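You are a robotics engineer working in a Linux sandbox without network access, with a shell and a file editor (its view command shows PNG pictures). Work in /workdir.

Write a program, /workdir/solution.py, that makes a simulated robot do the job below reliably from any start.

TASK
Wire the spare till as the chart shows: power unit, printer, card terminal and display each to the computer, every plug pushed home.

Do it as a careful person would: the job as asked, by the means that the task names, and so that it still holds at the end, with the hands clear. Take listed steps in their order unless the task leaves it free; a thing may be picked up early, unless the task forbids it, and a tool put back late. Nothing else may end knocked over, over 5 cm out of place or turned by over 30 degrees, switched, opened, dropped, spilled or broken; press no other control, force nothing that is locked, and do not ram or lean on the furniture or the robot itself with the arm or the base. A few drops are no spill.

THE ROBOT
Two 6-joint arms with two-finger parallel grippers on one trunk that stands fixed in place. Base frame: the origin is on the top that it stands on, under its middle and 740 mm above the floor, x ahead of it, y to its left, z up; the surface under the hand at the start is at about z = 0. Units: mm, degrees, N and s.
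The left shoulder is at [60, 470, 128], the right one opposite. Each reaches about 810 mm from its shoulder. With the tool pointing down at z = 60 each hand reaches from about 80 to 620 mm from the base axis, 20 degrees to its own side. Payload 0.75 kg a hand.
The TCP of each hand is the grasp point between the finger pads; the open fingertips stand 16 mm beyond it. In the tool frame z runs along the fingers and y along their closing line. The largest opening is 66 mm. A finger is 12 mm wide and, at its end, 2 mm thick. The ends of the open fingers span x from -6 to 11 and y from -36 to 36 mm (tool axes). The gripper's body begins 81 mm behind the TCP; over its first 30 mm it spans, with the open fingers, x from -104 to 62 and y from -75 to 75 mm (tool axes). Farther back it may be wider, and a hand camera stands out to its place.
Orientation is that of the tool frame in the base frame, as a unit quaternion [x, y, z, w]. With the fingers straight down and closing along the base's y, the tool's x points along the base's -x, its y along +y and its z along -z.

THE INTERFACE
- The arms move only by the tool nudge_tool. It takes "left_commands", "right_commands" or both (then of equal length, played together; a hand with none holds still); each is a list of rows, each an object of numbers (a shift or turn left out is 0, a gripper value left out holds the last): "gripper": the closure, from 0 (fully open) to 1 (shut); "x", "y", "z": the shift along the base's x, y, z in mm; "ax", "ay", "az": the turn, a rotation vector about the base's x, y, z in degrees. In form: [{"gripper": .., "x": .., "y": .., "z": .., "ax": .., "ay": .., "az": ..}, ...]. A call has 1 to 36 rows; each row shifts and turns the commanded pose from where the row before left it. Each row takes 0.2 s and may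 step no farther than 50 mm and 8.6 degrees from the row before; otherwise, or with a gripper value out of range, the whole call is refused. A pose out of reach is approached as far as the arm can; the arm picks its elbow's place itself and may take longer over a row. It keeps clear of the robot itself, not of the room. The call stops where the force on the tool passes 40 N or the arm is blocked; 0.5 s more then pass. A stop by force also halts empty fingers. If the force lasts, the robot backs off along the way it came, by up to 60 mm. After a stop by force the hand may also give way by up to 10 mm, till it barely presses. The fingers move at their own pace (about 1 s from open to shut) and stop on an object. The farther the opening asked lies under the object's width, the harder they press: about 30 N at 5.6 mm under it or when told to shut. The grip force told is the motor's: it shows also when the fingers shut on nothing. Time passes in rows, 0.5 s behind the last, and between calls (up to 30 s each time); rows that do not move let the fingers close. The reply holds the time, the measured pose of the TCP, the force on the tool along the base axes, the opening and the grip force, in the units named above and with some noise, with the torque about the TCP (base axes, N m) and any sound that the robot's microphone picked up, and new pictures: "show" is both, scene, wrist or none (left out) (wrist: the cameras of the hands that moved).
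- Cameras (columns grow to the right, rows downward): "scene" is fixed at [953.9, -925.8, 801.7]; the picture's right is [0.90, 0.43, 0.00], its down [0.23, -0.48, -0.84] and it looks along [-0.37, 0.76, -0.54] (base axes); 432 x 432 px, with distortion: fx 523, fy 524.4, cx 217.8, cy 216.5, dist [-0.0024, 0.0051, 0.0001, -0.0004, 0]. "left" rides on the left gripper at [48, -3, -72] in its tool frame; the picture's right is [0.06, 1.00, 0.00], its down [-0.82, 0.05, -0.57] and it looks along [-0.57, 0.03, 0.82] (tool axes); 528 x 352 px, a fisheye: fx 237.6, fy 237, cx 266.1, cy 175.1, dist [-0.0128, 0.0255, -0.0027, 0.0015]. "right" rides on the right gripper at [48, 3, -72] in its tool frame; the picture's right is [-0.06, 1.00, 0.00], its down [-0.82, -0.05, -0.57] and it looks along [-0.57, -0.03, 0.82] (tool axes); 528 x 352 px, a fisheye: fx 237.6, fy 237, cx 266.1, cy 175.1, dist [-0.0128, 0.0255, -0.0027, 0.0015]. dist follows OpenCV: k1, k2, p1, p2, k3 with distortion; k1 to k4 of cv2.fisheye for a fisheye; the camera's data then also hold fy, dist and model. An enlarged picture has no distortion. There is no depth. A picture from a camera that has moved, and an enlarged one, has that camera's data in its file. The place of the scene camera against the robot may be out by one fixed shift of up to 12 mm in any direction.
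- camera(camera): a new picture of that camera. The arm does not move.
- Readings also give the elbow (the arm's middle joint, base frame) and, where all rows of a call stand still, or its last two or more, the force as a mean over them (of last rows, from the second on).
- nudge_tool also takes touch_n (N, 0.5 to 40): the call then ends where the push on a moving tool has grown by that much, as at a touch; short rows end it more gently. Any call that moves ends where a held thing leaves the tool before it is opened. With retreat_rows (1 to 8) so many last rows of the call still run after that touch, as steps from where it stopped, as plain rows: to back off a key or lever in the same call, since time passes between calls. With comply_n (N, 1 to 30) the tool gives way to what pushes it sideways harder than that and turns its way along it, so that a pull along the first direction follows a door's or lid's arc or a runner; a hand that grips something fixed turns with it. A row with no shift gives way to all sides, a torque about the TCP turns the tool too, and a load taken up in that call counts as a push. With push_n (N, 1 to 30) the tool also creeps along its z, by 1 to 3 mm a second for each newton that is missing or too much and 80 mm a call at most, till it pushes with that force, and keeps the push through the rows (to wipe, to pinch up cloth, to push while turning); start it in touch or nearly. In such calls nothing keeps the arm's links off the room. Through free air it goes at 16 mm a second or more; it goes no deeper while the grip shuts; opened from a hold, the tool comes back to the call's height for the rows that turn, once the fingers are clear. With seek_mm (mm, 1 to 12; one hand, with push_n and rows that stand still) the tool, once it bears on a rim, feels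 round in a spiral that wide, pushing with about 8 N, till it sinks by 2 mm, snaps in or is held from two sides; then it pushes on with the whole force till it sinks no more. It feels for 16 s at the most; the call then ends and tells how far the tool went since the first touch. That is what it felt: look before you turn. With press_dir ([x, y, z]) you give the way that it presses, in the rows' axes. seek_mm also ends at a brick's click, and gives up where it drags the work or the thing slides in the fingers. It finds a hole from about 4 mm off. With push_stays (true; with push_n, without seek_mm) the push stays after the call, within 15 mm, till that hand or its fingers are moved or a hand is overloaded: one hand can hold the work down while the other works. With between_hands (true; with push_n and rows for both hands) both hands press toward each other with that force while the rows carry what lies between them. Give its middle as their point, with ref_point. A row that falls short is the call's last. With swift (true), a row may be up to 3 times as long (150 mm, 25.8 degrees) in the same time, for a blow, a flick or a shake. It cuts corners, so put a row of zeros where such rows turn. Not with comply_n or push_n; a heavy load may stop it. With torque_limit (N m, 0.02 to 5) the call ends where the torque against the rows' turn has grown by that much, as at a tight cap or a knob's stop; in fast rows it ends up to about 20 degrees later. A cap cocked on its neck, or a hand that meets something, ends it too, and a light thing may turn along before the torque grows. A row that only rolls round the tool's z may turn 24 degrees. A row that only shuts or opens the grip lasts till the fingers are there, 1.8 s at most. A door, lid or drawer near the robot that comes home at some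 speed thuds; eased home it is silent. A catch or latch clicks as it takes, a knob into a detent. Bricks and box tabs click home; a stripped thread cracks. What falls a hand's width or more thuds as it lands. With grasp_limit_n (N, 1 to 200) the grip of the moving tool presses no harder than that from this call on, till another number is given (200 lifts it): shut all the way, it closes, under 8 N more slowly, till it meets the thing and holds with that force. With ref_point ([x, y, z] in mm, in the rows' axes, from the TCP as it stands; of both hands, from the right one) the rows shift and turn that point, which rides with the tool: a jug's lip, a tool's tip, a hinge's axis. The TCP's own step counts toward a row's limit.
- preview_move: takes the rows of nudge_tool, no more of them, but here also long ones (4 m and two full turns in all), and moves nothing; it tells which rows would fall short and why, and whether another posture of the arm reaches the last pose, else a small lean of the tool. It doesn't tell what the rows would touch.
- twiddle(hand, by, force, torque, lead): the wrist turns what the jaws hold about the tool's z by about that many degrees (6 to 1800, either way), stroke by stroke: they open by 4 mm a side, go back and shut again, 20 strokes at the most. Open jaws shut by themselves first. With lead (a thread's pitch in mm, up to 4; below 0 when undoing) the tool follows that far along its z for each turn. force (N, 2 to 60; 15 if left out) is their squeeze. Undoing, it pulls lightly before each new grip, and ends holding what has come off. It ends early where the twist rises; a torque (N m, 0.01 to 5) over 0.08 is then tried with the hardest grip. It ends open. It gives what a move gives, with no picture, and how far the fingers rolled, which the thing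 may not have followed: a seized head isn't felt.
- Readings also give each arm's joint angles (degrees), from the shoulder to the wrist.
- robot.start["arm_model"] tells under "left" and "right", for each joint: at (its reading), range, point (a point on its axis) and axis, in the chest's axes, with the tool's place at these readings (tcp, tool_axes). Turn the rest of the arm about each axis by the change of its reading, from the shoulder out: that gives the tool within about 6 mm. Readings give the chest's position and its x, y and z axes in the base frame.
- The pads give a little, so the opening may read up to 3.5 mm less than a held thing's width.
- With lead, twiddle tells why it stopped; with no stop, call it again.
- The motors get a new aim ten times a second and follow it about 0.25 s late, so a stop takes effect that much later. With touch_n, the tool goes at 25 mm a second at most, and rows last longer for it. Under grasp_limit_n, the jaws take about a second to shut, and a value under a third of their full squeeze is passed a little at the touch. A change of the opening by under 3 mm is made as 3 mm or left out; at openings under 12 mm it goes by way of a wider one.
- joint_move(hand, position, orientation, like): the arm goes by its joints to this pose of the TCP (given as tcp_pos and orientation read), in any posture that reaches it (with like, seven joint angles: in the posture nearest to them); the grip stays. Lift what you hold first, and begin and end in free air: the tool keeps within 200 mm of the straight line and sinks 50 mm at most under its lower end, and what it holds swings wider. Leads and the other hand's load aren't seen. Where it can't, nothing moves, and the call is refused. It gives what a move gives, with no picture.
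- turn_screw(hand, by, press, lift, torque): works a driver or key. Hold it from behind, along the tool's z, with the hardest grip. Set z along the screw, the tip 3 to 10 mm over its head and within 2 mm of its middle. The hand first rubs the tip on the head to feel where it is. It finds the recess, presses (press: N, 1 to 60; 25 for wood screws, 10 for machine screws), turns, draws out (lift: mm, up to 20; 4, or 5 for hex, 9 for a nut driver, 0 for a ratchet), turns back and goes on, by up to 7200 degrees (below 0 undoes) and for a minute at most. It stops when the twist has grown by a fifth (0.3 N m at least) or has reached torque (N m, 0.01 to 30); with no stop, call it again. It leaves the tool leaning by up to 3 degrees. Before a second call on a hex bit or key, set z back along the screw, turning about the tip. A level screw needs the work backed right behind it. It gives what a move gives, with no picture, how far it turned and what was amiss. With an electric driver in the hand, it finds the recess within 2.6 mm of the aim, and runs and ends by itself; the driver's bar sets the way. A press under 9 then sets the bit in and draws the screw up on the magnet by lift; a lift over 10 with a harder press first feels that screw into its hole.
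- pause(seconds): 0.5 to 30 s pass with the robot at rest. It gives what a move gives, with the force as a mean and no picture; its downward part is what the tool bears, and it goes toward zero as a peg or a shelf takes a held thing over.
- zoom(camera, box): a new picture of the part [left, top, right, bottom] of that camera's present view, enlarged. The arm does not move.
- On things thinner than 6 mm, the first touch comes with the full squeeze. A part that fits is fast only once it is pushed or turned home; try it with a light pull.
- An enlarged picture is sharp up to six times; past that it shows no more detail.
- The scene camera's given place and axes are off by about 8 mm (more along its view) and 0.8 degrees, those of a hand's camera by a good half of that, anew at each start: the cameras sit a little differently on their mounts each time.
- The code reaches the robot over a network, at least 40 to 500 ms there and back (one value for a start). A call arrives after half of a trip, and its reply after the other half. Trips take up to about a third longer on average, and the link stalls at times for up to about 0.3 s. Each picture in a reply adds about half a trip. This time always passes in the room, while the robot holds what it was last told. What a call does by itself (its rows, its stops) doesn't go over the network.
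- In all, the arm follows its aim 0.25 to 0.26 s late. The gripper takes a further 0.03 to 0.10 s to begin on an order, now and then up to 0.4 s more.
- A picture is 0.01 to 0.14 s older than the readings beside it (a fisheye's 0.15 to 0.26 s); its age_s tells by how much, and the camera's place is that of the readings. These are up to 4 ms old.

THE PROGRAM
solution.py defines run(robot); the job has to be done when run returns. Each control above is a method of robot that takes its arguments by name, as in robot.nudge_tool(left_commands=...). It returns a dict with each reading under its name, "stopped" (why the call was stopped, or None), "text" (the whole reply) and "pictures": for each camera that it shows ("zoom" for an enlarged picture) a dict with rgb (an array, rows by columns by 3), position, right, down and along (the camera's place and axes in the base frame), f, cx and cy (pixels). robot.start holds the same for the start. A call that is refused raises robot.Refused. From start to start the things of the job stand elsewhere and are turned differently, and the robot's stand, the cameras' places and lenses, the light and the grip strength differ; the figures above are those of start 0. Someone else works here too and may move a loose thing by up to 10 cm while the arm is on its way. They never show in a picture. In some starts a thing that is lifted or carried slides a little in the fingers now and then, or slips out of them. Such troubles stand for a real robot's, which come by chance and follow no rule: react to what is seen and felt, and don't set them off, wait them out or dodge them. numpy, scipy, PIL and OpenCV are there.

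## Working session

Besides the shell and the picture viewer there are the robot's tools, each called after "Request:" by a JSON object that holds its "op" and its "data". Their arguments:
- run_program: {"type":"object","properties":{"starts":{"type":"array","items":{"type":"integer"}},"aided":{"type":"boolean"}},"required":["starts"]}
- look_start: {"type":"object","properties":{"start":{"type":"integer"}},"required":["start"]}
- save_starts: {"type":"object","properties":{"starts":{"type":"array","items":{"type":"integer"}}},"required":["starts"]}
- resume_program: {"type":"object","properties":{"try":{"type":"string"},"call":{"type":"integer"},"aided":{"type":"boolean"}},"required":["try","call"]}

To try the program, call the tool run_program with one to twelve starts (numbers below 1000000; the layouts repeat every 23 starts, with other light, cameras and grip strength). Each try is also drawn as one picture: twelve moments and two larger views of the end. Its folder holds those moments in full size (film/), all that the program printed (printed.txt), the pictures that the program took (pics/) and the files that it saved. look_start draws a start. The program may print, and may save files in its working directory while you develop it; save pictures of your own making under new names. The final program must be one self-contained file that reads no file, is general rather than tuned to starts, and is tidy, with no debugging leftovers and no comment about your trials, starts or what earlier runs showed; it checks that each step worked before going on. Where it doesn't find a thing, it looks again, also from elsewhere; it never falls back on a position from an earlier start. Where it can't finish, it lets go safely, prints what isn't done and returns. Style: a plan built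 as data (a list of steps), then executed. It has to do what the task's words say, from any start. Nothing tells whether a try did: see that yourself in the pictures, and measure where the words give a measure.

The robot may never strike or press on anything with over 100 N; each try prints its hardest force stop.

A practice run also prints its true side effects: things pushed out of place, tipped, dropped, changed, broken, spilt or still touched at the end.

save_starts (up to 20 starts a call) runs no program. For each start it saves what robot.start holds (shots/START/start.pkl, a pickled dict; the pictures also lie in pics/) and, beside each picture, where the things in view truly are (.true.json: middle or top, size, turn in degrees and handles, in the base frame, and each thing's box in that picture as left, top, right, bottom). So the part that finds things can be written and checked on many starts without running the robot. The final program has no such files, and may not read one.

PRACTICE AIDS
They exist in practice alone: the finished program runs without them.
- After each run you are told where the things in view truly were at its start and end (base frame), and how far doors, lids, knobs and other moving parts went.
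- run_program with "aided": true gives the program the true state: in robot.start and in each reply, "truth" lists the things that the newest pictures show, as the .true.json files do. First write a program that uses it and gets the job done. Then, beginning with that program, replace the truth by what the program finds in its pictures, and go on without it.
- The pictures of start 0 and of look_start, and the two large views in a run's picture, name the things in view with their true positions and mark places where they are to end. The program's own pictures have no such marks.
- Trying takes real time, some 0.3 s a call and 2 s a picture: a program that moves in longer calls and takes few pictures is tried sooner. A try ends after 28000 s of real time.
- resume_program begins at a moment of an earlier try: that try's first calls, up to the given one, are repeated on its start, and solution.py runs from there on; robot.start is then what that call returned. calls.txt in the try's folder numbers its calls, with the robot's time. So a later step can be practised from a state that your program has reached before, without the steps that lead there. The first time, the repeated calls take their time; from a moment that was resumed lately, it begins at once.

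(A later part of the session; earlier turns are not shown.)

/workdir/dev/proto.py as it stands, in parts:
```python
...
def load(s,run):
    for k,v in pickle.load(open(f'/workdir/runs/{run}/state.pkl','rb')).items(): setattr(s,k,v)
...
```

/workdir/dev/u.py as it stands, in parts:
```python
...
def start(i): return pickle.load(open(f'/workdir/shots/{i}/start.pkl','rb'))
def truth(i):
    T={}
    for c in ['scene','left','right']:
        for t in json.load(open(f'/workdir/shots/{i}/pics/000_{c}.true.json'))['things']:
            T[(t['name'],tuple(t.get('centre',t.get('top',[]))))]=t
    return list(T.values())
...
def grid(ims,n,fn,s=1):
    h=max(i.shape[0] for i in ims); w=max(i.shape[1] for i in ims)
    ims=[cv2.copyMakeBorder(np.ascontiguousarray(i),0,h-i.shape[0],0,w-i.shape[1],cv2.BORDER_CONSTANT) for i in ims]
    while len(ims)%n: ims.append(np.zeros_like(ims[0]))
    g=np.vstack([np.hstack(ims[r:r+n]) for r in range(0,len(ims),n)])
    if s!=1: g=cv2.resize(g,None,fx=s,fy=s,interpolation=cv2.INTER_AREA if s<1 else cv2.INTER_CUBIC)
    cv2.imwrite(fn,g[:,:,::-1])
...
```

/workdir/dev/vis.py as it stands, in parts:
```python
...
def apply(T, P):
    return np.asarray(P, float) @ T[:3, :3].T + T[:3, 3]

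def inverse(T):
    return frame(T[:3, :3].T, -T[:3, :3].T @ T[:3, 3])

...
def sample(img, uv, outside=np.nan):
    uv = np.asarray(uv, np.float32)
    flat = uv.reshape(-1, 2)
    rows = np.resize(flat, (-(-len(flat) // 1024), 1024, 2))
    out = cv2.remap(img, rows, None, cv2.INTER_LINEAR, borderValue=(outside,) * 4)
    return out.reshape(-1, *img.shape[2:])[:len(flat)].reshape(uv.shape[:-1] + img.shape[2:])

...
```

```bash
cd /workdir; cat dev/proto.py; cat dev/cal.py; cat solution.py; cat dev/u.py; cat dev/pics.py
```

```text
from h import *
from vis import *
from cal import mount,nominal
LAG={1:np.radians([-.2,.2,-.3,-.4,-.3,-.4]),-1:np.radians([.2,1.8,.6,.4,.3,.4])}
def T_of(q,h): return frame(*fk(h,q)[::-1])
def readT(s,h): return frame(*pose(s.r,h)[::-1])
def readq(s,h):
    q=ik(h,*pose(s.r,h)); return q if q is not None and q[2]>.5 else qof(s.r,h)
def sync(s,h,q=None):
    q=readq(s,h)-(LAG[1]+LAG[-1])/2 if q is None else q
    p,R=fk(h,q); s.cmd[h]=(p,R)
    s.call('joint_move',hand=h,position=p.tolist(),orientation=Rot.from_matrix(R).as_quat().tolist(),like=np.insert(np.degrees(q)*SG[h],2,0).tolist()); s.show(h)
def setup(s,h):
    s.G=white_gains(s.robot.start['pictures'][h]['rgb']); s.lag={k:v.copy() for k,v in LAG.items()}
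def play(s,h,Q,still=1,**k):
    rows=[]
    for q in Q: rows+=s.rows(h,*fk(h,q),45,8)
    rows+=[{'x':0}]*still
    for a in range(0,len(rows),36): r=s.call('nudge_tool',**{h+'_commands':rows[a:a+36]},**k)
    s.log[-1][1]['qc']=Q[-1]
    return r
def drive(s,h,T,step=10,dead=.12,**k):
    q0=readq(s,h); q=ik(h,T[:3,3],T[:3,:3]); d=q-q0; c0=ik(h,*s.cmd[h])
    lag=np.where(np.abs(d)<np.radians(dead),q-c0,np.where(d>0,s.lag[1],s.lag[-1]))
    n=int(np.ceil(max(np.linalg.norm(T[:3,3]-readT(s,h)[:3,3])/step,np.degrees(np.abs(d).max())/7)))
    r=play(s,h,[q0+d*t-lag for t in np.linspace(0,1,n+1)],**k)
    q1=readq(s,h); e=q1-(q-lag)
    for sg in (1,-1):
        m=(q1-q0)*sg>np.radians(.3); s.lag[sg][m]+=.7*(e-s.lag[sg])[m]
    E=inverse(T)@readT(s,h)
    print(len(s.log)-1,'t%.1f'%r['clock'],'d',np.degrees(d),'e',np.degrees(e),'miss',readT(s,h)[:3,3]-T[:3,3],np.degrees(Rot.from_matrix(E[:3,:3]).as_rotvec()),r[h+'_ft_force'],r['stopped'] or '')
def look(s,h,box):
    v=View(s.call('zoom',camera=h,box=box)['pictures']['zoom'],s.G); v.pose=readT(s,h)@s.M; s.log[-1][1]['pose']=v.pose; return v
def calmount(s,h):
    V=[]; s.M=nominal(h)
    for g in (0,.8,.45):
        s.grip(h,g); V.append((look(s,h,[146,20,386,260]),s.r[h+'_grip_width']))
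    s.M=mount(h,V); print('mount',s.M)
def save(s): pickle.dump({k:getattr(s,k) for k in ('M','G','lag','cmd')},open('state.pkl','wb'))
def pe(T): return np.r_[T[:3,3],Rot.from_matrix(T[:3,:3]).as_euler('xyz',degrees=True)]
def load(s,run):
    for k,v in pickle.load(open(f'/workdir/runs/{run}/state.pkl','rb')).items(): setattr(s,k,v)
def measure(s,h,c,Hp,S,search=14):
    v=look(s,h,[146,72,386,312]); Th=readT(s,h); hid=hull_mask(v,[apply(Th,p) for p in finger_slabs(s.r[h+'_grip_width'])],1)
    Q,sh=refine_plug(v,c,Th@Hp,(5,3,5,2,8,2),hid)
    hid=hull_mask(v,[apply(Th,p) for p in finger_slabs(s.r[h+'_grip_width'])]+[apply(Q,SIGNS*BODY_HALF[c]),apply(Q,plug_solids(c)[2][0])],3); sh2=-1
    if search: S,sh2=fit_socket(v,c,S,hid,search)
    print('   held',pe(inverse(Th)@Q),'%.2f'%sh,'socket',pe(S),'%.2f'%sh2,'tip',pe(inverse(S)@Q@frame(p=[15+TIP[c][0],0,0])))
    return inverse(Th)@Q,S
def notes(r): return [l for l in r['text'].split('\n') if not l.startswith(('left_','right_','chest','clock','left joints','right joints'))]
def tr(r,c): return [(t['centre'],t['yaw'],t['tilt']) for t in r['truth'] if t['name']==c+' plug']
from u import *; from vis import *; from kin import *
import sys
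def nominal(h):
    s=1 if h=='right' else -1
    return frame(Rot.from_matrix([[-.0607*s,-.8162,-.5746],[.9982,-.0499*s,-.0347*s],[0,-.5756,.8177]]).as_matrix(),[48.3,2.9*s,-72])
def fingers(g):
    xr,xf,sr,sf,th,so,si=8.42,-1.48,.196,.364,1.7,.447,.1
    E=[]
    for s in (-1,1):
        y=g/2
        E+=[edge([xr+2*sr,s*(y+th+2*so),14],[xr+26*sr,s*(y+th+26*so),-10],[1,0,.5],12),edge([xr-1,s*y,16],[xf+1,s*y,16],[0,-s,0],8),edge([xf-2*sf,s*(y+2*si),14],[xf-30*sf,s*(y+30*si),-14],[0,-s,0],10)]
    return np.concatenate(E,1)
def mount(h,V):
    x=np.zeros(6)
    for reach in (40,25,12,6,3):
      obs=[]
      for v,g in V:
        uv,n=outline_in(v,inverse(nominal(h)@twist(x)),*fingers(g)); p,w=snap(-np.log(v.img.max(2)+25),uv,n,reach,max(1,reach/10)); obs.append((p,n*(w>.3)[:,None]))
      def res(x): return np.concatenate([((v.pixels(apply(inverse(nominal(h)@twist(x)),fingers(g)[0]))-p)*n).sum(1) for (v,g),(p,n) in zip(V,obs)])
      x,_=solve(res,x,[2.2,2.2,5.5,.35,.35,.35],max(.5,reach/8),2)
    return nominal(h)@twist(x)
def align(v,cloud,hid):
    D={}
    for c in COLOURS:
        d=np.minimum(cv2.distanceTransform((colourness(v.img,c)<.24).astype(np.uint8),cv2.DIST_L2,3),14); d[hid>0]=9; D[c]=d
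    def cost(Ts):
        tot=0
        for c,(P,w) in cloud.items():
            C=np.einsum('kji,knj->kni',Ts[:,:3,:3],P[None]-Ts[:,None,:3,3])
            tot=tot+sample(D[c],v.pixels(C),9)@(w*np.minimum(1,250/np.linalg.norm(P-v.pose[:3,3],axis=1))**2)
        return tot
    X=np.array([[0,0,z,a,b,c] for a in np.arange(-12,13,1.5) for b in np.arange(-12,13,1.5) for c in (-4,0,4) for z in (-12,12)],float)
    rng=np.random.default_rng(0); sp=np.array([15,15,15,4,4,4]); piv=frame(p=[0,0,200])
    Ts=np.array([twist(x) for x in X]); T=v.pose@Ts[np.argmin(cost(v.pose@Ts))]
    for k in (1,.7,.5,.35,.25,.15,.1):
        Ts=np.array([T]+[T@piv@twist(x)@inverse(piv) for x in rng.normal(size=(120,6))*k*np.array([3,3,8,3,3,2])]); T=Ts[np.argmin(cost(Ts))]
    return T
def locate(v,marks,hid,spread):
    for it in range(2):
        obs=[]
        for kind,c,T in marks:
            C=apply(inverse(v.pose),T[:3,3]+([0,0,20] if kind=='l' else 0)); uv=v.pixels(C)
            if C[2]<.45*np.linalg.norm(C) or sample(hid,uv[None],1)[0] or v.focal[0]/np.linalg.norm(C)<.7: continue
            P,sh,pa=(fit_label if kind=='l' else fit_plug)(v,c,T,(5,5,5,3,3,3),hid)
            if sh>.55: obs.append((kind,c,T,pa.edges))
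        if not obs: return None,[],0
        def res(x): 
            Ti=inverse(v.pose@twist(x)); return np.concatenate([((v.pixels(apply(Ti@T,E[0]))-E[1])*E[2]).sum(1) for _,_,T,E in obs])
        x,cov=solve(res,np.zeros(6),spread,1.0); e=np.median(np.abs(res(x))); v.pose=v.pose@twist(x)
    return cov,obs,e
if __name__=='__main__':
 OUT={}
 for s in range(23,35):
  L=pickle.load(open(f'../runs/009_start{s}/log.pkl','rb'))
  sv=View(mosaic([r['pictures']['zoom'] for n,k,r in L[2:18]]),white_gains(L[1][2]['pictures']['scene']['rgb']))
  lab=find_labels(sv); fx=np.median([l[1][0,3] for l in lab]); sg=1 if fx>300 else -1
  hid=hull_mask(sv,[apply(T,label_outline()[0]) for c,T,_ in lab],3)
  within=lambda P:(abs((P[:,0]-fx)*sg-145)<155)&(abs(P[:,1])<650)
  marks=[];A=[];B=[]
  for c in COLOURS:
    F=sorted(find_plugs(sv,c,hid,within),key=lambda p:p[0][0,3]); TT=sorted([t for t in truth(s%23) if t['name']==c+' plug'],key=lambda t:t['centre'][0])
    for i,t in enumerate(TT):
      T=flat(*t['centre'],t['yaw']+90)@frame(p=[(12-TIP[c][0])/2,0,0]); marks.append(('p',c,T))
      if len(F)==2 and F[i][1]>.5: A.append(T[:3,3]); B.append(sv.project(F[i][0][:3,3]))
  x,_=solve(lambda x:(sv.pixels(apply(inverse(sv.pose@twist(x)),np.array(A)))-B).ravel(),np.zeros(6),[12,12,18,.6,.6,.6],1.0); sv.pose=sv.pose@twist(x)
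  lab=sorted(find_labels(sv),key=lambda l:l[1][1,3]); fx=np.median([l[1][0,3] for l in lab])
  print(s,x,' '.join('%s(%.0f,%.0f)'%(c[0],T[0,3],T[1,3]) for c,T,sh in lab))
  marks+=[('l',c,flat(*T[:2,3],32,180 if sg>0 else 0)) for c,T,_ in lab]
  cloud={}
  for c in COLOURS:
    vv,uu=np.nonzero((colourness(sv.img,c)>.3)&(hid==0)); P=sv.at_height(np.stack([uu,vv],1),3); P=P[within(P)]; P=P[np.unique((P//6).astype(int),axis=0,return_index=True)[1]]
    Q=np.concatenate([apply(T,[(0,y,z) for y in range(-16,17,8) for z in (16,24)]) for k,cc,T in marks if k=='l' and cc==c])
    cloud[c]=(np.r_[P,Q],np.r_[np.ones(len(P)),3*np.ones(len(Q))])
  for h in SH:
    G=white_gains(L[0][2]['pictures'][h]['rgb'])
    M=mount(h,[(View(r['pictures']['zoom'],G),L[i-1][2][h+'_grip_width']) for i,(n,k,r) in enumerate(L) if n=='zoom' and k['camera']==h])
    for n,k,r in L[2:]:
      if h in r['pictures']:
        v=View(r['pictures'][h],G); Th=frame(*pose(r,h)[::-1]); v.pose=Th@M
        hd=hull_mask(v,[apply(Th,p) for p in finger_slabs(66)],3)
        yy,xx=np.indices(hd.shape); hd[np.hypot(xx-v.centre[0],yy-v.centre[1])>255]=1
        v.pose=align(v,cloud,hd); cov,obs,e=locate(v,marks,hd,[20,20,20,6,6,6])
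        if cov is not None: OUT.setdefault((s,h),[]).append(dict(q=ik(h,*pose(r,h)),Th=Th,M=M,cam=v.pose,cov=cov,n=[o[0] for o in obs],e=e,r={a:b for a,b in r.items() if a.startswith(h)}))
 pickle.dump(OUT,open('cal.pkl','wb'))
import sys; sys.path.insert(0,'/workdir/dev')
from proto import *
@wrap
def run(s):
    h='right'; setup(s,h); sync(s,h)
    def chart(r=None):
        r=r or s.call('camera',camera='scene'); return [np.r_[t['centre'],t['yaw'],t.get('tilt',0)] for t in r['truth'] if 'chart' in t['name']]
    c=chart(s.robot.start)[0]; C=flat(c[0],c[1],0,c[3]-90)
    jgo(s,{h:park(h),'left':park('left')})
    g=frame(tool(90,-32),[0,-6,416]); G=C@g; up=lambda z:frame(p=[0,0,z])
    jgo(s,{h:ik(h,(up(55)@G)[:3,3],G[:3,:3])*[0,1,1,1,1,1]})
    for A,B in ((C,flat(125,-20,0,0)),(flat(125,-20,0,0),C)):
        G=A@g; T=B@g
        drive(s,h,up(55)@G,25); s.call('camera',camera=h); drive(s,h,G,10); print(chart())
        s.grip(h,1); print(chart()); drive(s,h,up(20)@G,4); print(chart()); s.call('camera',camera=h)
        drive(s,h,up(20)@T,12); print(chart())
        drive(s,h,T,4); print(chart(),notes(s.r)); s.grip(h,0); print(chart(),notes(s.r)); drive(s,h,up(55)@T,10)
    jgo(s,{h:readq(s,h)*[0,1,1,1,1,1]}); print(chart())
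import pickle,json,cv2,numpy as np
from scipy.spatial.transform import Rotation as Rot
np.set_printoptions(precision=2,suppress=True,linewidth=170)
def start(i): return pickle.load(open(f'/workdir/shots/{i}/start.pkl','rb'))
def truth(i):
    T={}
    for c in ['scene','left','right']:
        for t in json.load(open(f'/workdir/shots/{i}/pics/000_{c}.true.json'))['things']:
            T[(t['name'],tuple(t.get('centre',t.get('top',[]))))]=t
    return list(T.values())
def ray(p,u,v):
    d=np.array([(u-p['cx'])/p['f'],(v-p['cy'])/p.get('fy',p['f']),1.0])
    return np.array([p['right'],p['down'],p['along']]).T@d
def hit(p,u,v,ax,val):
    d=ray(p,u,v); return p['position']+d*(val-p['position'][ax])/d[ax]
def grid(ims,n,fn,s=1):
    h=max(i.shape[0] for i in ims); w=max(i.shape[1] for i in ims)
    ims=[cv2.copyMakeBorder(np.ascontiguousarray(i),0,h-i.shape[0],0,w-i.shape[1],cv2.BORDER_CONSTANT) for i in ims]
    while len(ims)%n: ims.append(np.zeros_like(ims[0]))
    g=np.vstack([np.hstack(ims[r:r+n]) for r in range(0,len(ims),n)])
    if s!=1: g=cv2.resize(g,None,fx=s,fy=s,interpolation=cv2.INTER_AREA if s<1 else cv2.INTER_CUBIC)
    cv2.imwrite(fn,g[:,:,::-1])
def mosaic(tiles):
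    f=tiles[0]['f']; B=np.array([[-t['cx']/t['f'],-t['cy']/t['f'],(t['rgb'].shape[1]-t['cx'])/t['f'],(t['rgb'].shape[0]-t['cy'])/t['f']] for t in tiles])*f
    lo=np.floor(B[:,:2].min(0)); w,h=np.ceil(B[:,2:].max(0)-lo).astype(int); M=np.zeros((h,w,3),np.uint8)
    for t,b in zip(tiles,B):
        x0,y0=np.floor(b[:2]-lo).astype(int); x1,y1=np.ceil(b[2:]-lo).astype(int); k=t['f']/f
        A=np.array([[k,0,(x0+lo[0]+.5)*k+t['cx']-.5],[0,k,(y0+lo[1]+.5)*k+t['cy']-.5]])
        M[y0:y1,x0:x1]=cv2.warpAffine(t['rgb'],A,(x1-x0,y1-y0),flags=cv2.INTER_LINEAR|cv2.WARP_INVERSE_MAP,borderMode=cv2.BORDER_REPLICATE)
    return {**tiles[0],'rgb':M,'cx':-lo[0],'cy':-lo[1]}
def yawof(T): return np.degrees(np.arctan2(T[1,0],T[0,0]))
import sys,glob; from u import *
d=sorted(glob.glob('/workdir/runs/%s*'%sys.argv[1]))[-1]; L=pickle.load(open(d+'/log.pkl','rb')); ims=[]
for i,(n,k,r) in enumerate(L):
  if i:
    for c,p in r['pictures'].items():
        im=p['rgb'].copy(); cv2.putText(im,'%d'%i,(5,25),0,.8,(255,0,255),2); ims.append(im)
if len(sys.argv)>4: ims=eval('ims[%s]'%sys.argv[4])
grid(ims,int(sys.argv[2]),'/workdir/v/a.png',float(sys.argv[3]))
```

```bash
cd /workdir/dev; cat lay.py; cat geo.py; cat t1.py; ls ../shots; ls ../v | head -80; cat ../runs/017_start19/printed.txt | head -40; python - <<'E'
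import pickle
L=pickle.load(open('/workdir/runs/017_start19/log.pkl','rb'))
print(L[-1][2]['text']); print(L[-1][2].keys())
E
```

```text
from u import *
from scipy.optimize import least_squares
HUE={'red':(170,8),'yellow':(17,32),'green':(45,80),'blue':(100,120)}
def blobs(rgb,c):
    big=cv2.resize(rgb,None,fx=3,fy=3,interpolation=cv2.INTER_CUBIC)
    h,s,v=cv2.split(cv2.cvtColor(big,cv2.COLOR_RGB2HSV))
    a,b=HUE[c]; m=((h>=a)&(h<=b)) if a<b else ((h>=a)|(h<=b))
    ch=big.max(2).astype(int)-big.min(2)
    m&=(s>(130 if c=='yellow' else 70))&(ch>30)
    m=cv2.morphologyEx(m.astype(np.uint8),cv2.MORPH_CLOSE,np.ones((5,5)))
    m=cv2.morphologyEx(m,cv2.MORPH_OPEN,cv2.getStructuringElement(cv2.MORPH_ELLIPSE,(6,6)))
    n,l,st,cen=cv2.connectedComponentsWithStats(m)
    out=[]
    for i in range(1,n):
        if st[i,4]<40: continue
        ring=cv2.dilate((l==i).astype(np.uint8),np.ones((15,15)))-cv2.dilate((l==i).astype(np.uint8),np.ones((7,7)))
        out.append(((cen[i]+.5)/3-.5,st[i,4]/9,np.median(v[ring>0])))
    return out
for i in range(23):
    p=start(i)['pictures']['scene']; T=truth(i)
    res=[]
    for c in HUE:
        for uv,a,bg in blobs(p['rgb'],c):
            P=hit(p,*uv,2,52)
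            if bg<110 and abs(P[1])<600 and (350<P[0]<460 if i!=9 else 150<P[0]<250): res.append((int(P[1]),int(P[0]),c[0]))
    ch=[t for t in T if 'chart' in t['name']][0]
    a=np.radians(ch['yaw']); d=np.array([np.cos(a),np.sin(a)])*215; c=np.array(ch['centre'][:2])
    e1=c-d-[60,-470]; e2=c+d-[60,470]
    print(i,' '.join(f'{c}({x},{y})' for y,x,c in sorted(res)),'| R d%.0f a%.0f  L d%.0f a%.0f'%(np.hypot(*e1),np.degrees(np.arctan2(e1[1],e1[0])),np.hypot(*e2),-np.degrees(np.arctan2(e2[1],e2[0]))))
from u import *; from vis import *
VS={}
for s in range(23,35):
  L=pickle.load(open(f'../runs/009_start{s}/log.pkl','rb'))
  sv=View(mosaic([r['pictures']['zoom'] for n,k,r in L[2:18]]),white_gains(L[1][2]['pictures']['scene']['rgb']))
  lab=find_labels(sv); fx=np.median([l[1][0,3] for l in lab]); sg=1 if fx>300 else -1
  hid=hull_mask(sv,[apply(T,label_outline()[0]) for c,T,_ in lab],3)
  within=lambda P:(abs((P[:,0]-fx)*sg-145)<155)&(abs(P[:,1])<650); A=[];B=[]
  for c in COLOURS:
    F=sorted(find_plugs(sv,c,hid,within),key=lambda p:p[0][0,3]); TT=sorted([t for t in truth(s%23) if t['name']==c+' plug'],key=lambda t:t['centre'][0])
    for i,t in enumerate(TT):
      T=flat(*t['centre'],t['yaw']+90)@frame(p=[(10-TIP[c][0])/2,0,0])
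      if len(F)==2 and F[i][1]>.5: A.append(T[:3,3]); B.append(sv.project(F[i][0][:3,3]))
  x,_=solve(lambda x:(sv.pixels(apply(inverse(sv.pose@twist(x)),np.array(A)))-B).ravel(),np.zeros(6),[12,12,18,.6,.6,.6],.5); sv.pose=sv.pose@twist(x)
  lab=sorted(find_labels(sv),key=lambda l:l[1][1,3])
  print(s,' '.join('%s(%.0f,%.0f|%.0f)'%(c[0],T[0,3],T[1,3],sh*10) for c,T,sh in lab))
  t=[t for t in truth(s%23) if 'chart' in t['name']][0]; C=flat(*t['centre'][:2],0,t['yaw']-90)
  VS[s]=(sv,C,lab)
pickle.dump({s:(v.rgb,v.focal,v.centre,v.pose,C,lab) for s,(v,C,lab) in VS.items()},open('geo.pkl','wb'))
ims=[]
for s,(v,C,lab) in VS.items():
    yy,zz=np.meshgrid(np.arange(-240,240,1.),np.arange(440,-10,-1.))
    ims.append(sample(v.img,v.project(apply(C,np.stack([yy*0+2,yy,zz],-1))),0).clip(0,255).astype(np.uint8))
grid(ims[:1]+ims[2:3]+ims[5:6],3,'../v/a.png'); grid(ims,6,'../v/b.png',.4)
from u import *; from proto import *
L=pickle.load(open('../runs/012_start19/log.pkl','rb')); st=pickle.load(open('../runs/012_start19/state.pkl','rb'))
def V(i):
    v=View(L[i][2]['pictures']['zoom'],st['G']); v.pose=L[i][1]['pose']; return v
def draw(v,sets,c,r,k=5,gain=1):
    x0,y0=(np.array(c)-r).astype(int); im=cv2.resize(cv2.convertScaleAbs(v.rgb[y0:y0+2*r,x0:x0+2*r],alpha=gain),None,fx=k,fy=k,interpolation=cv2.INTER_CUBIC)
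    for P,col in sets:
        for p in P: cv2.circle(im,tuple(((p-[x0,y0]+.5)*k).astype(int)),1,col,-1)
    return im
G=frame(p=[-7,0,-4])@frame(tool(0,0))@frame(p=[-3.5,0,-16]); ims=[]
for i in (18,20,22,25):
    v=V(i); Th=v.pose@inverse(st['M']); hid=hull_mask(v,[apply(Th,p) for p in finger_slabs(14.7 if i>18 else 36)],1); Q,sh=refine_plug(v,'yellow',Th@inverse(G),(5,3,5,2,8,2),hid); print(i,pe(inverse(Th)@Q),sh,v.dbg[1:3])
    l,w,hh=TIP['yellow']
    if i!=20: ims.append(draw(v,[(v.dbg[0],(255,0,255)),(v.project(apply(Q,v.dbg[3])),(0,255,255)),(v.project(apply(Q,[[14+l,s*w,hh] for s in np.linspace(-1,1,9)])),(255,0,0))],v.project(apply(Q,[5,0,0])),90,4))
hid=hull_mask(v,[apply(Th,p) for p in finger_slabs(15)]+[apply(Q,SIGNS*[27,8,6])],3)
import time;t=time.time()
S,sh=fit_socket(v,'yellow',flat(424,-124,32,180),hid); print(pe(S),sh,v.dbg[1:],time.time()-t); print('plug in socket frame',pe(inverse(S)@Q))
ims.append(draw(v,[(v.dbg[0],(255,0,255)),(v.project(apply(S,np.r_[rim_outline('yellow')[0],label_outline()[0]])),(0,255,255))],v.project(apply(S,[0,0,10])),90,4,1.5))
grid(ims,2,'../v/a.png')
0
1
10
11
12
13
14
15
16
17
18
19
2
20
21
22
3
4
5
6
7
8
9
a.png
b.png
m13.png
m19.png
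m3.png
m9.png
s0.png
sc0.png
sc1.png
0 [ 444.5  -125.     48.5  -177.33   -2.5     3.84] F [9.02, 8.54, -3.43] [-0.22, 0.0, -0.05] 14.7 ['stops so far: 1']
    dq [-0.01  1.28  0.02  0.    0.   -0.01]    ([440.0, -123.0, 35.0], 92.0, 92)
10 [ 444.3  -125.3    48.8  -177.1    -2.84    3.48] F [19.53, 7.86, -6.54] [0.1, -0.46, -0.01] 14.7 ['stops so far: 1']
    dq [-2.63  0.81  0.18 -1.48 -1.37  0.36]    ([440.0, -124.0, 36.0], 92.0, 91)
20 [ 443.8  -125.     48.8  -177.1    -2.61    3.37] F [22.07, 2.71, -6.53] [-0.14, -0.71, 0.01] 14.7 ['stops so far: 1']
    dq [-5.25  0.79 -0.43 -2.75 -1.85  0.43]    ([439.0, -124.0, 36.0], 91.0, 91)
26 [ 443.5  -125.1    49.1  -177.09   -2.49    3.26] F [29.07, 1.89, -5.18] [-0.04, -0.66, -0.01] 14.7 ['stops so far: 1']
    dq [-6.84  0.71 -0.73 -3.53 -2.14  0.51]    ([439.0, -124.0, 36.0], 91.0, 91)
30 [ 443.5  -125.2    49.2  -177.08   -2.26    3.04] F [30.88, -0.27, -3.9] [-0.21, 0.26, 0.03] 14.7 ['stops so far: 2', 'stopped in row 3 (right hand): the arm was blocked; the commanded pose is now the measured one']
    dq [-7.95  0.77 -1.11 -3.95 -2.16  0.62]    ([439.0, -124.0, 36.0], 91.0, 90)
11 t60.7 [ 444.1 -126.1   49.3] err [ 69.63 -49.97  -1.39] dq [-7.97  0.69 -0.96 -4.29 -2.35  0.62] F [3.0, 3.1, 1.2] g 29.7 0.0 
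    ([439.0, -124.0, 36.0], 91.0, 90)
13 t63.3 d [-1.11  0.25 -8.32  0.04  8.09 -1.02] e [-6.9   3.59 -6.09 -3.79 -0.16  1.45] miss [ 60.4 -35.7   8. ] [2.04 3.14 8.22] [-9.1, -5.5, -2.0] 
14 t66.7 d [ 7.74  2.31 -0.14 -1.1   5.14 72.89] e [ -6.91  10.4  -18.58  -5.72  11.77  -0.47] miss [ 57.6 -61.3   3.3] [-3.15  7.11  6.56] [-11.2, -6.6, -2.4] 
    ([439.0, -124.0, 36.0], 91.0, 90)
    ([439.0, -124.0, 36.0], 91.0, 90)
                                                                                                                                                                                                                                                                                                                                                                                                                                                                                                                                                                                                                                                                                                                                                                                                                                                                                                                                                                                                                                                                                                                                                                                                                                                                                                                                                                                                                                                                                                                                                                                                                                                                                                                                                                                                                                                                                                                                                                                                                                                      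                                                                                                                                                                                                                                                                                                                                                                                                                                                                                                                                                                                                                                                                                                                                                                                                                                                                                                                                                                                                                                                                  
1.75 times; it has an f, cx and cy of its own
dict_keys(['stopped', 'text', '1.75 times; it has an f, cx and cy of its own', 'truth', 'pictures'])
```

```bash
cd /workdir/dev; python - <<'E'
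from u import *
ims=[start(i)['pictures']['scene']['rgb'] for i in range(23)]
for i,im in enumerate(ims):
    ims[i]=im.copy(); cv2.putText(ims[i],str(i),(5,30),0,1,(255,0,255),2)
grid(ims,6,'/workdir/v/a.png',0.7)
for i in range(23):
    T=truth(i)
    print(i,' '.join('%s(%.0f,%.0f,%.0f)'%(t['name'][0]+t['name'].split()[-1][0:2],*t['centre'][:2],t['yaw']+(90 if 'plug' in t['name'] else -90)) for t in sorted(T,key=lambda t:t['name']) if 'plug' in t['name'] or 'chart' in t['name']))
print({t['name'] for i in range(23) for t in truth(i)})
E
```

```text
0 bpl(614,124,-74) bpl(567,111,-74) gpl(563,11,103) gpl(517,0,103) rpl(504,152,-87) rpl(456,149,-87) wch(169,-50,-4) ypl(531,-108,98) ypl(484,-114,98)
1 bpl(617,-18,248) bpl(572,-1,248) gpl(626,-220,83) gpl(579,-215,85) rpl(515,109,-57) rpl(475,82,-57) wch(150,80,2) ypl(526,-197,110) ypl(483,-219,110)
2 bpl(639,128,-73) bpl(584,84,-70) gpl(610,-189,84) gpl(562,-184,84) rpl(523,16,248) rpl(478,34,249) wch(142,-141,-1) ypl(515,-111,60) ypl(474,-88,60)
3 bpl(626,34,-89) bpl(578,33,-89) gpl(619,-219,64) gpl(578,-198,71) rpl(511,-83,-63) rpl(468,-105,-63) wch(173,-184,-13) ypl(499,-207,85) ypl(452,-205,90)
4 bpl(623,-11,-69) bpl(578,-28,-69) gpl(636,-176,92) gpl(588,-177,92) rpl(519,116,-70) rpl(474,100,-70) wch(127,-69,2) ypl(535,-208,61) ypl(493,-184,61)
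5 bpl(619,35,270) bpl(571,36,270) gpl(559,-39,109) gpl(514,-55,109) rpl(512,111,-88) rpl(464,109,-88) wch(176,-150,-6) ypl(502,-194,65) ypl(459,-174,65)
6 bpl(452,21,-62) bpl(410,-2,-62) gpl(470,-242,89) gpl(402,-221,90) rpl(478,93,265) rpl(430,97,265) wch(140,-137,6) ypl(454,-131,105) ypl(408,-142,104)
7 bpl(625,111,253) bpl(579,125,253) gpl(620,-71,74) gpl(574,-58,74) rpl(517,38,259) rpl(470,47,259) wch(174,-137,7) ypl(531,-175,82) ypl(483,-168,82)
8 bpl(629,61,257) bpl(582,74,254) gpl(583,-71,74) gpl(537,-58,74) rpl(518,92,241) rpl(479,113,234) wch(135,-19,-2) ypl(541,-181,106) ypl(495,-194,106)
9 bpl(5,-104,90) bpl(53,-104,90) gpl(-31,113,-85) gpl(17,117,-85) rpl(91,-107,90) rpl(139,-107,90) wch(472,43,-178) ypl(105,108,247) ypl(150,89,247)
10 bpl(630,116,-82) bpl(582,110,-82) gpl(623,-199,113) gpl(579,-218,113) rpl(547,-52,-84) rpl(499,-58,-84) wch(168,-125,-2) ypl(487,-193,105) ypl(440,-205,105)
11 bpl(634,52,258) bpl(587,62,258) gpl(641,-152,92) gpl(593,-154,92) rpl(536,-18,266) rpl(488,-14,266) wch(149,76,5) ypl(535,-201,74) ypl(489,-188,74)
12 bpl(627,49,269) bpl(579,49,269) gpl(543,-38,107) gpl(497,-53,107) rpl(532,62,-75) rpl(486,50,-75) wch(154,30,-8) ypl(541,-199,74) ypl(494,-186,74)
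13 bpl(595,48,242) bpl(553,71,242) gpl(621,-235,83) gpl(573,-250,78) rpl(526,-32,-56) rpl(487,-59,-56) wch(150,-180,6) ypl(516,-146,103) ypl(468,-155,104)
14 bpl(606,165,-77) bpl(559,154,-77) gpl(607,-114,95) gpl(559,-118,95) rpl(513,122,-63) rpl(470,100,-63) wch(148,-89,-3) ypl(533,-41,55) ypl(494,-14,55)
15 bpl(636,13,268) bpl(588,15,268) gpl(519,-85,113) gpl(475,-104,113) rpl(523,-2,-85) rpl(476,-6,-85) wch(168,-184,-1) ypl(503,-233,60) ypl(461,-209,60)
16 bpl(547,171,264) bpl(499,176,264) gpl(562,-49,90) gpl(514,-49,90) rpl(474,25,247) rpl(430,44,247) wch(139,6,2) ypl(459,-87,90) ypl(411,-88,90)
17 bpl(629,58,241) bpl(587,81,241) gpl(622,-165,56) gpl(583,-137,57) rpl(533,29,-74) rpl(487,16,-74) wch(184,61,-15) ypl(526,-181,93) ypl(477,-188,100)
18 bpl(596,58,-60) bpl(554,34,-61) gpl(640,-130,89) gpl(592,-129,89) rpl(552,-36,-79) rpl(501,-33,-75) wch(146,-140,4) ypl(501,-161,70) ypl(456,-145,70)
19 bpl(644,-156,267) bpl(596,-154,267) gpl(611,-319,97) gpl(563,-325,97) rpl(531,-128,-89) rpl(483,-129,-89) wch(191,-36,5) ypl(525,-250,75) ypl(479,-238,75)
20 bpl(518,-108,261) bpl(470,-100,261) gpl(621,-180,106) gpl(575,-193,106) rpl(508,20,-72) rpl(463,5,-72) wch(83,-176,-51) ypl(507,-236,65) ypl(463,-215,65)
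21 bpl(631,44,250) bpl(586,60,250) gpl(642,-62,90) gpl(594,-62,90) rpl(522,198,246) rpl(478,218,246) wch(213,13,4) ypl(503,-31,85) ypl(456,-27,85)
22 bpl(617,28,-87) bpl(569,26,-87) gpl(614,-113,87) gpl(566,-110,87) rpl(509,-1,-81) rpl(461,-9,-81) wch(158,-108,8) ypl(520,-208,65) ypl(476,-188,65)
{'green plug', 'blue plug', 'yellow plug', 'red lead', 'green lead', 'red plug', 'blue lead', 'yellow lead', 'wiring chart'}
```

View /workdir/v/a.png

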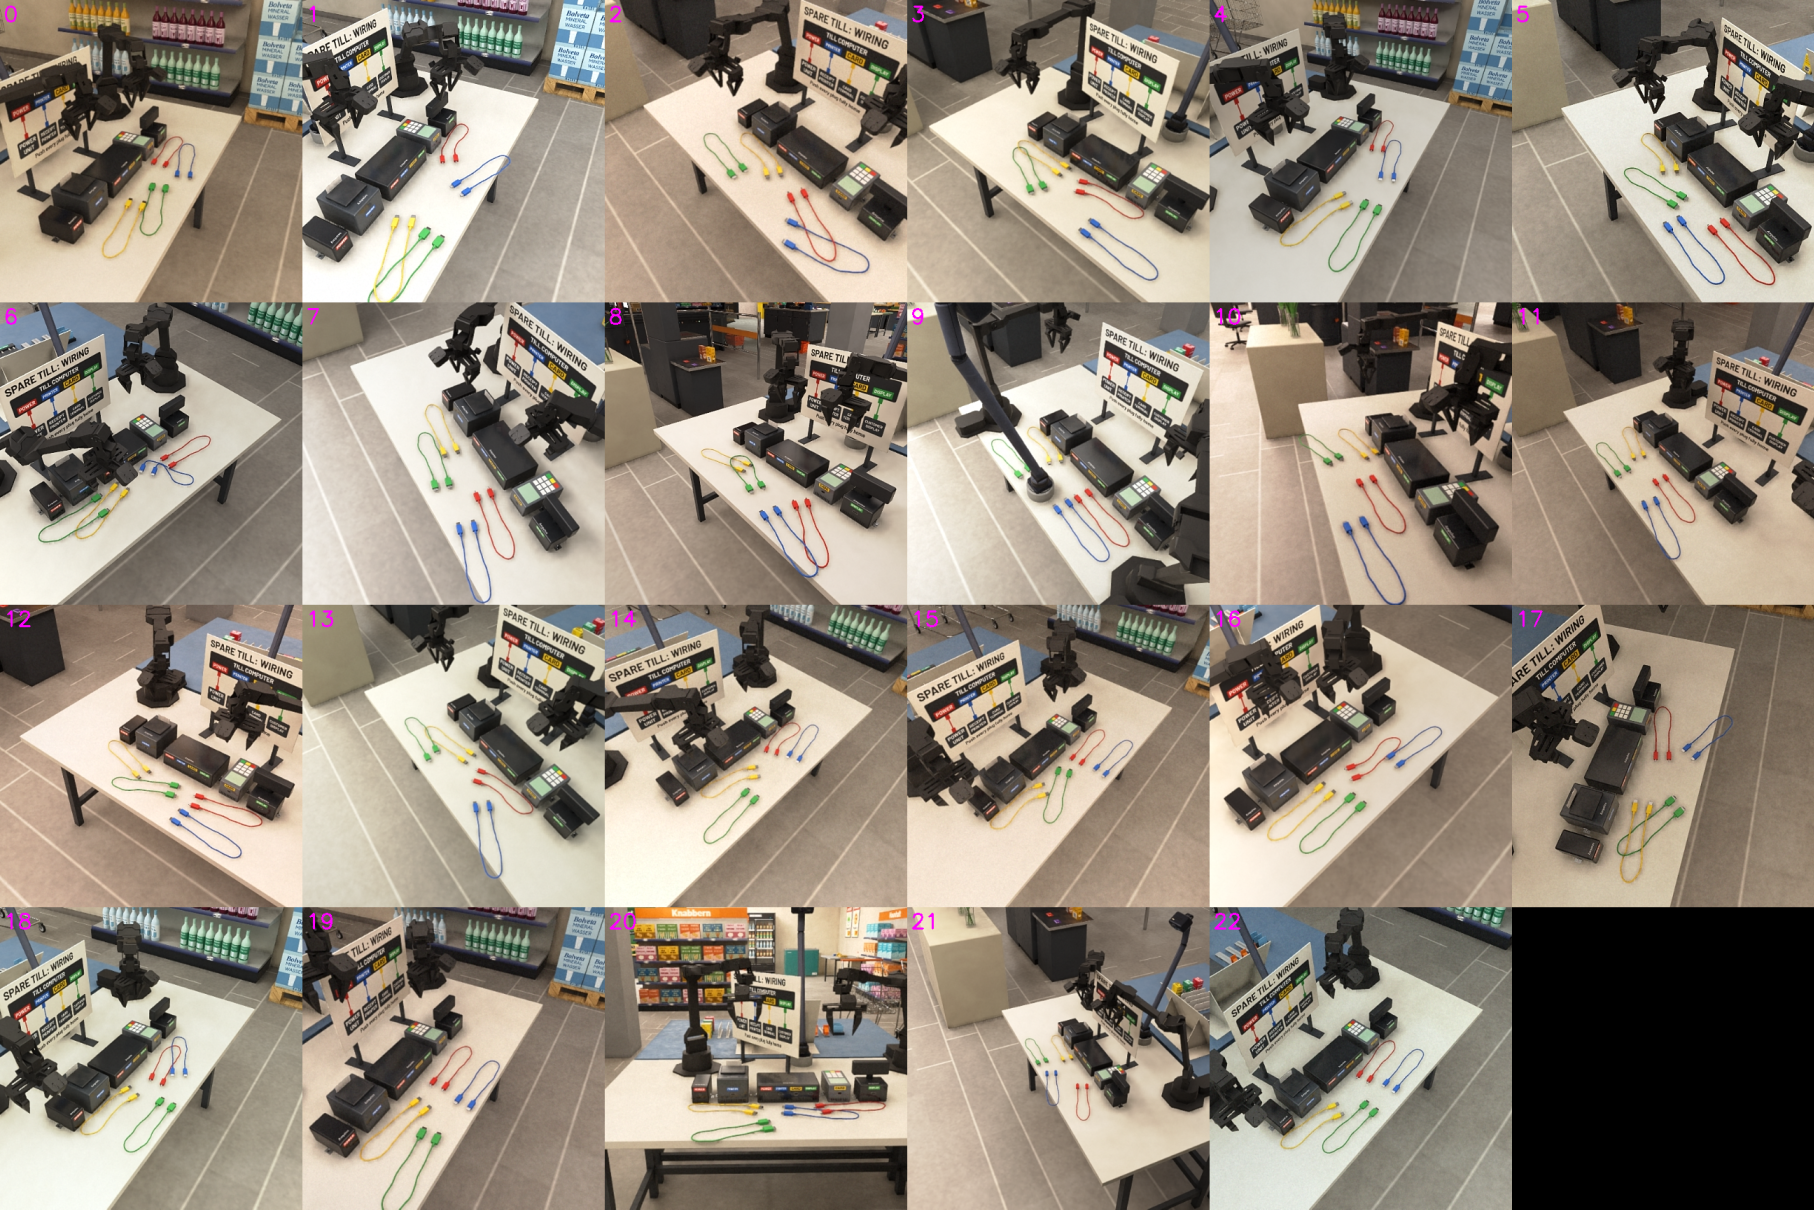

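```bash
cd /workdir; df -h . | tail -1; ls runs/009_start23 runs/009_start23/pics | head -30 | tr '\n' ' '; ls runs/009_start23/pics | wc -l; du -sh runs/009_start23/*; head -5 runs/012_start19/calls.txt | cut -c1-200; cd dev; python - <<'E'
from u import *
import glob
L=pickle.load(open('../runs/012_start19/log.pkl','rb'))
for n,k,r in L:
    if n=='zoom':
        p=r['pictures']['zoom']; print(k,p['rgb'].shape,{a:b for a,b in p.items() if a!='rgb'}); break
print({a:b for a,b in L[0][2]['pictures']['right'].items() if a!='rgb'})
for f in sorted(glob.glob('../runs/01[3-6]*/log.pkl')):
  for n,k,r in pickle.load(open(f,'rb')):
    if 'snap' in r['text']: print(f,r['text'],{a:b for a,b in r.items() if a not in('text','pictures','truth')}); break
  else: continue
  break
print([t for t in truth(0) if 'lead' in t['name']][0])
L=pickle.load(open('../runs/009_start23/log.pkl','rb'))
print([(k['box'],r['pictures']['zoom']['rgb'].shape,round(r['pictures']['zoom']['f'])) for n,k,r in L[2:5]])
from vis import *
G=pickle.load(open('geo.pkl','rb')); ims=[]
for s,(rgb,f,c,pose,C,lab) in G.items():
    print(s,pose[:3,3],end='; ')
    if s not in (23,25,29,30,33,34): continue
    for col,w in (('green',65),('blue',55)):
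        l=[T for cc,T,_ in lab if cc==col]; T=l[-1] if col=='green' else l[0]
        fx=round(T[0,3]/25)*25; y=T[1,3]+np.sign(pose[1,3])*w
        xx,zz=np.meshgrid(np.arange(-170,30,.7),np.arange(170,-10,-.7))
        Cc=apply(inverse(pose),np.stack([xx+fx,xx*0+y,zz],-1)); im=sample(rgb.astype(np.float32),Cc[...,:2]/Cc[...,2:]*f+c,0); im=(255*(im/255)**.55).astype(np.uint8)
        for x in range(-150,1,50): im[::3,int((x+170)/.7)]=(255,0,255)
        for z in range(0,151,50): im[int((170-z)/.7),::3]=(255,0,255)
        ims.append(im)
grid(ims[0::2]+ims[1::2],6,'../v/a.png',.85)
E
```

```text
/dev/vda        252G  2.4G   79G   3% /
runs/009_start23: calls.txt film film.png log.pkl pics printed.txt solution.py  runs/009_start23/pics: 000_left.json 000_left.png 000_right.json 000_right.png 000_scene.json 000_scene.png 001_scene.json 001_scene.png 002_zoom.json 002_zoom.png 003_zoom.json 003_zoom.png 004_zoom.json 004_zoom.png 005_zoom.json 005_zoom.png 006_zoom.json 006_zoom.png 007_zoom.json 007_zoom.png 92
4.0K	runs/009_start23/calls.txt
2.6M	runs/009_start23/film
1.1M	runs/009_start23/film.png
27M	runs/009_start23/log.pkl
12M	runs/009_start23/pics
8.0K	runs/009_start23/printed.txt
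4.0K	runs/009_start23/solution.py
1 0.8 s joint_move
2 4.2 s nudge_tool
3 6.4 s nudge_tool
4 7.2 s nudge_tool
5 7.3 s zoom
{'camera': 'right', 'box': [146, 20, 386, 260], 'pose': array([[  -0.95,    0.26,    0.18,  462.35],
       [   0.32,    0.78,    0.55, -287.93],
       [   0.  ,    0.57,   -0.82,  129.58],
       [   0.  ,    0.  ,    0.  ,    1.  ]])} (528, 528, 3) {'position': array([ 462.4, -288. ,  129.9]), 'right': array([-0.95,  0.31,  0.  ]), 'down': array([0.26, 0.78, 0.57]), 'along': array([ 0.18,  0.55, -0.82]), 'f': 399.5, 'cx': 264.2, 'cy': 352.4, 'age_s': 0.204}
{'position': array([ 248.8, -291.6,  427.2]), 'right': array([ 0.06,  1.  , -0.01]), 'down': array([ 0.82, -0.04,  0.57]), 'along': array([ 0.56, -0.04, -0.82]), 'f': 237.6, 'cx': 266.1, 'cy': 175.1, 'fy': 237.0, 'dist': array([-0.01,  0.03, -0.  ,  0.  ]), 'model': 'fisheye', 'age_s': 0.202}
../runs/016_start19/log.pkl clock: 52.1
left_tcp_pos: [350.0, 48.5, 231.5]
left_orientation: [0.003, 1.0, 0.009, -0.006]
left_ft_force: [6.1, -8.6, 3.6]
left_mean force: [4.65, -7.99, 4.7]
left_ft_torque: [0.19, 0.03, 0.01]
left_grip_width: 66.0
left_finger_force: 0.1
left_joint angles: [55.5, 39.8, 0.0, 28.6, 0.0, 113.0, 55.1]
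left_elbow: [195.0, 273.9, 321.2]
right_tcp_pos: [444.6, -124.9, 48.2]
right_orientation: [0.999, 0.034, 0.021, -0.024]
right_ft_force: [1.8, 3.5, 5.5]
right_mean force: [28.45, 0.78, -1.05]
right_ft_torque: [-0.44, 0.12, -0.04]
right_grip_width: 14.7
right_finger_force: 32.6
right_joint angles: [41.7, 34.5, 0.0, 73.7, 0.6, 68.1, -142.4]
right_elbow: [222.9, -324.1, 341.8]
right joints allow a turn about the tool's z of: [310.0, -30.0]
chest position: [-0.2, 0.0, 128.0]
chest axes: [[1.0, 0.0, 0.0001], [0.0, 1.0, 0.0], [-0.0001, 0.0, 1.0]]
heard: snap
stops so far: 1
stopped in row 3 (right hand): the arm was blocked; the commanded pose is now the measured one {'stopped': 'stopped in row 3 (right hand): the arm was blocked; the commanded pose is now the measured one', 'clock': 52.1, 'left_tcp_pos': [350.0, 48.5, 231.5], 'left_orientation': [0.003, 1.0, 0.009, -0.006], 'left_ft_force': [6.1, -8.6, 3.6], 'left_mean force': [4.65, -7.99, 4.7], 'left_ft_torque': [0.19, 0.03, 0.01], 'left_grip_width': 66.0, 'left_finger_force': 0.1, 'left_joint angles': [55.5, 39.8, 0.0, 28.6, 0.0, 113.0, 55.1], 'left_elbow': [195.0, 273.9, 321.2], 'right_tcp_pos': [444.6, -124.9, 48.2], 'right_orientation': [0.999, 0.034, 0.021, -0.024], 'right_ft_force': [1.8, 3.5, 5.5], 'right_mean force': [28.45, 0.78, -1.05], 'right_ft_torque': [-0.44, 0.12, -0.04], 'right_grip_width': 14.7, 'right_finger_force': 32.6, 'right_joint angles': [41.7, 34.5, 0.0, 73.7, 0.6, 68.1, -142.4], 'right_elbow': [222.9, -324.1, 341.8], "right joints allow a turn about the tool's z of": [310.0, -30.0], 'chest position': [-0.2, 0.0, 128.0], 'chest axes': [[1.0, 0.0, 0.0001], [0.0, 1.0, 0.0], [-0.0001, 0.0, 1.0]], 'heard': 'snap', 'stops so far': 1, 'stopped in row 3 (right hand)': 'the arm was blocked; the commanded pose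 is now the measured one'}
{'name': 'red lead', 'centre': [473.0, 280.0, 3.0], 'corners': [[503.0, 175.0, 6.0], [482.0, 370.0, 2.0], [454.0, 369.0, 2.0], [455.0, 172.0, 6.0]], 'top_z': 6.0, 'box': [431, 132, 496, 161]}
[([0, 0, 108, 108], (432, 432, 3), 1643), ([108, 0, 216, 108], (432, 432, 3), 1642), ([216, 0, 324, 108], (432, 432, 3), 1641)]
23 [920.3  607.2  601.22]; 24 [1114.55  758.45 1000.35]; 25 [ 972.05  594.32 1106.67]; 26 [851.13 242.08 890.58]; 27 [ 913.54 -712.18  952.48]; 28 [803.02 337.74 830.22]; 29 [721.99 402.92 834.28]; 30 [ 897.88 -577.51  730.89]; 31 [1162.75 -815.07  832.84]; 32 [-329.07 -499.62  929.86]; 33 [1054.91  438.79  634.64]; 34 [1029.4  -855.3   869.23]; 
```

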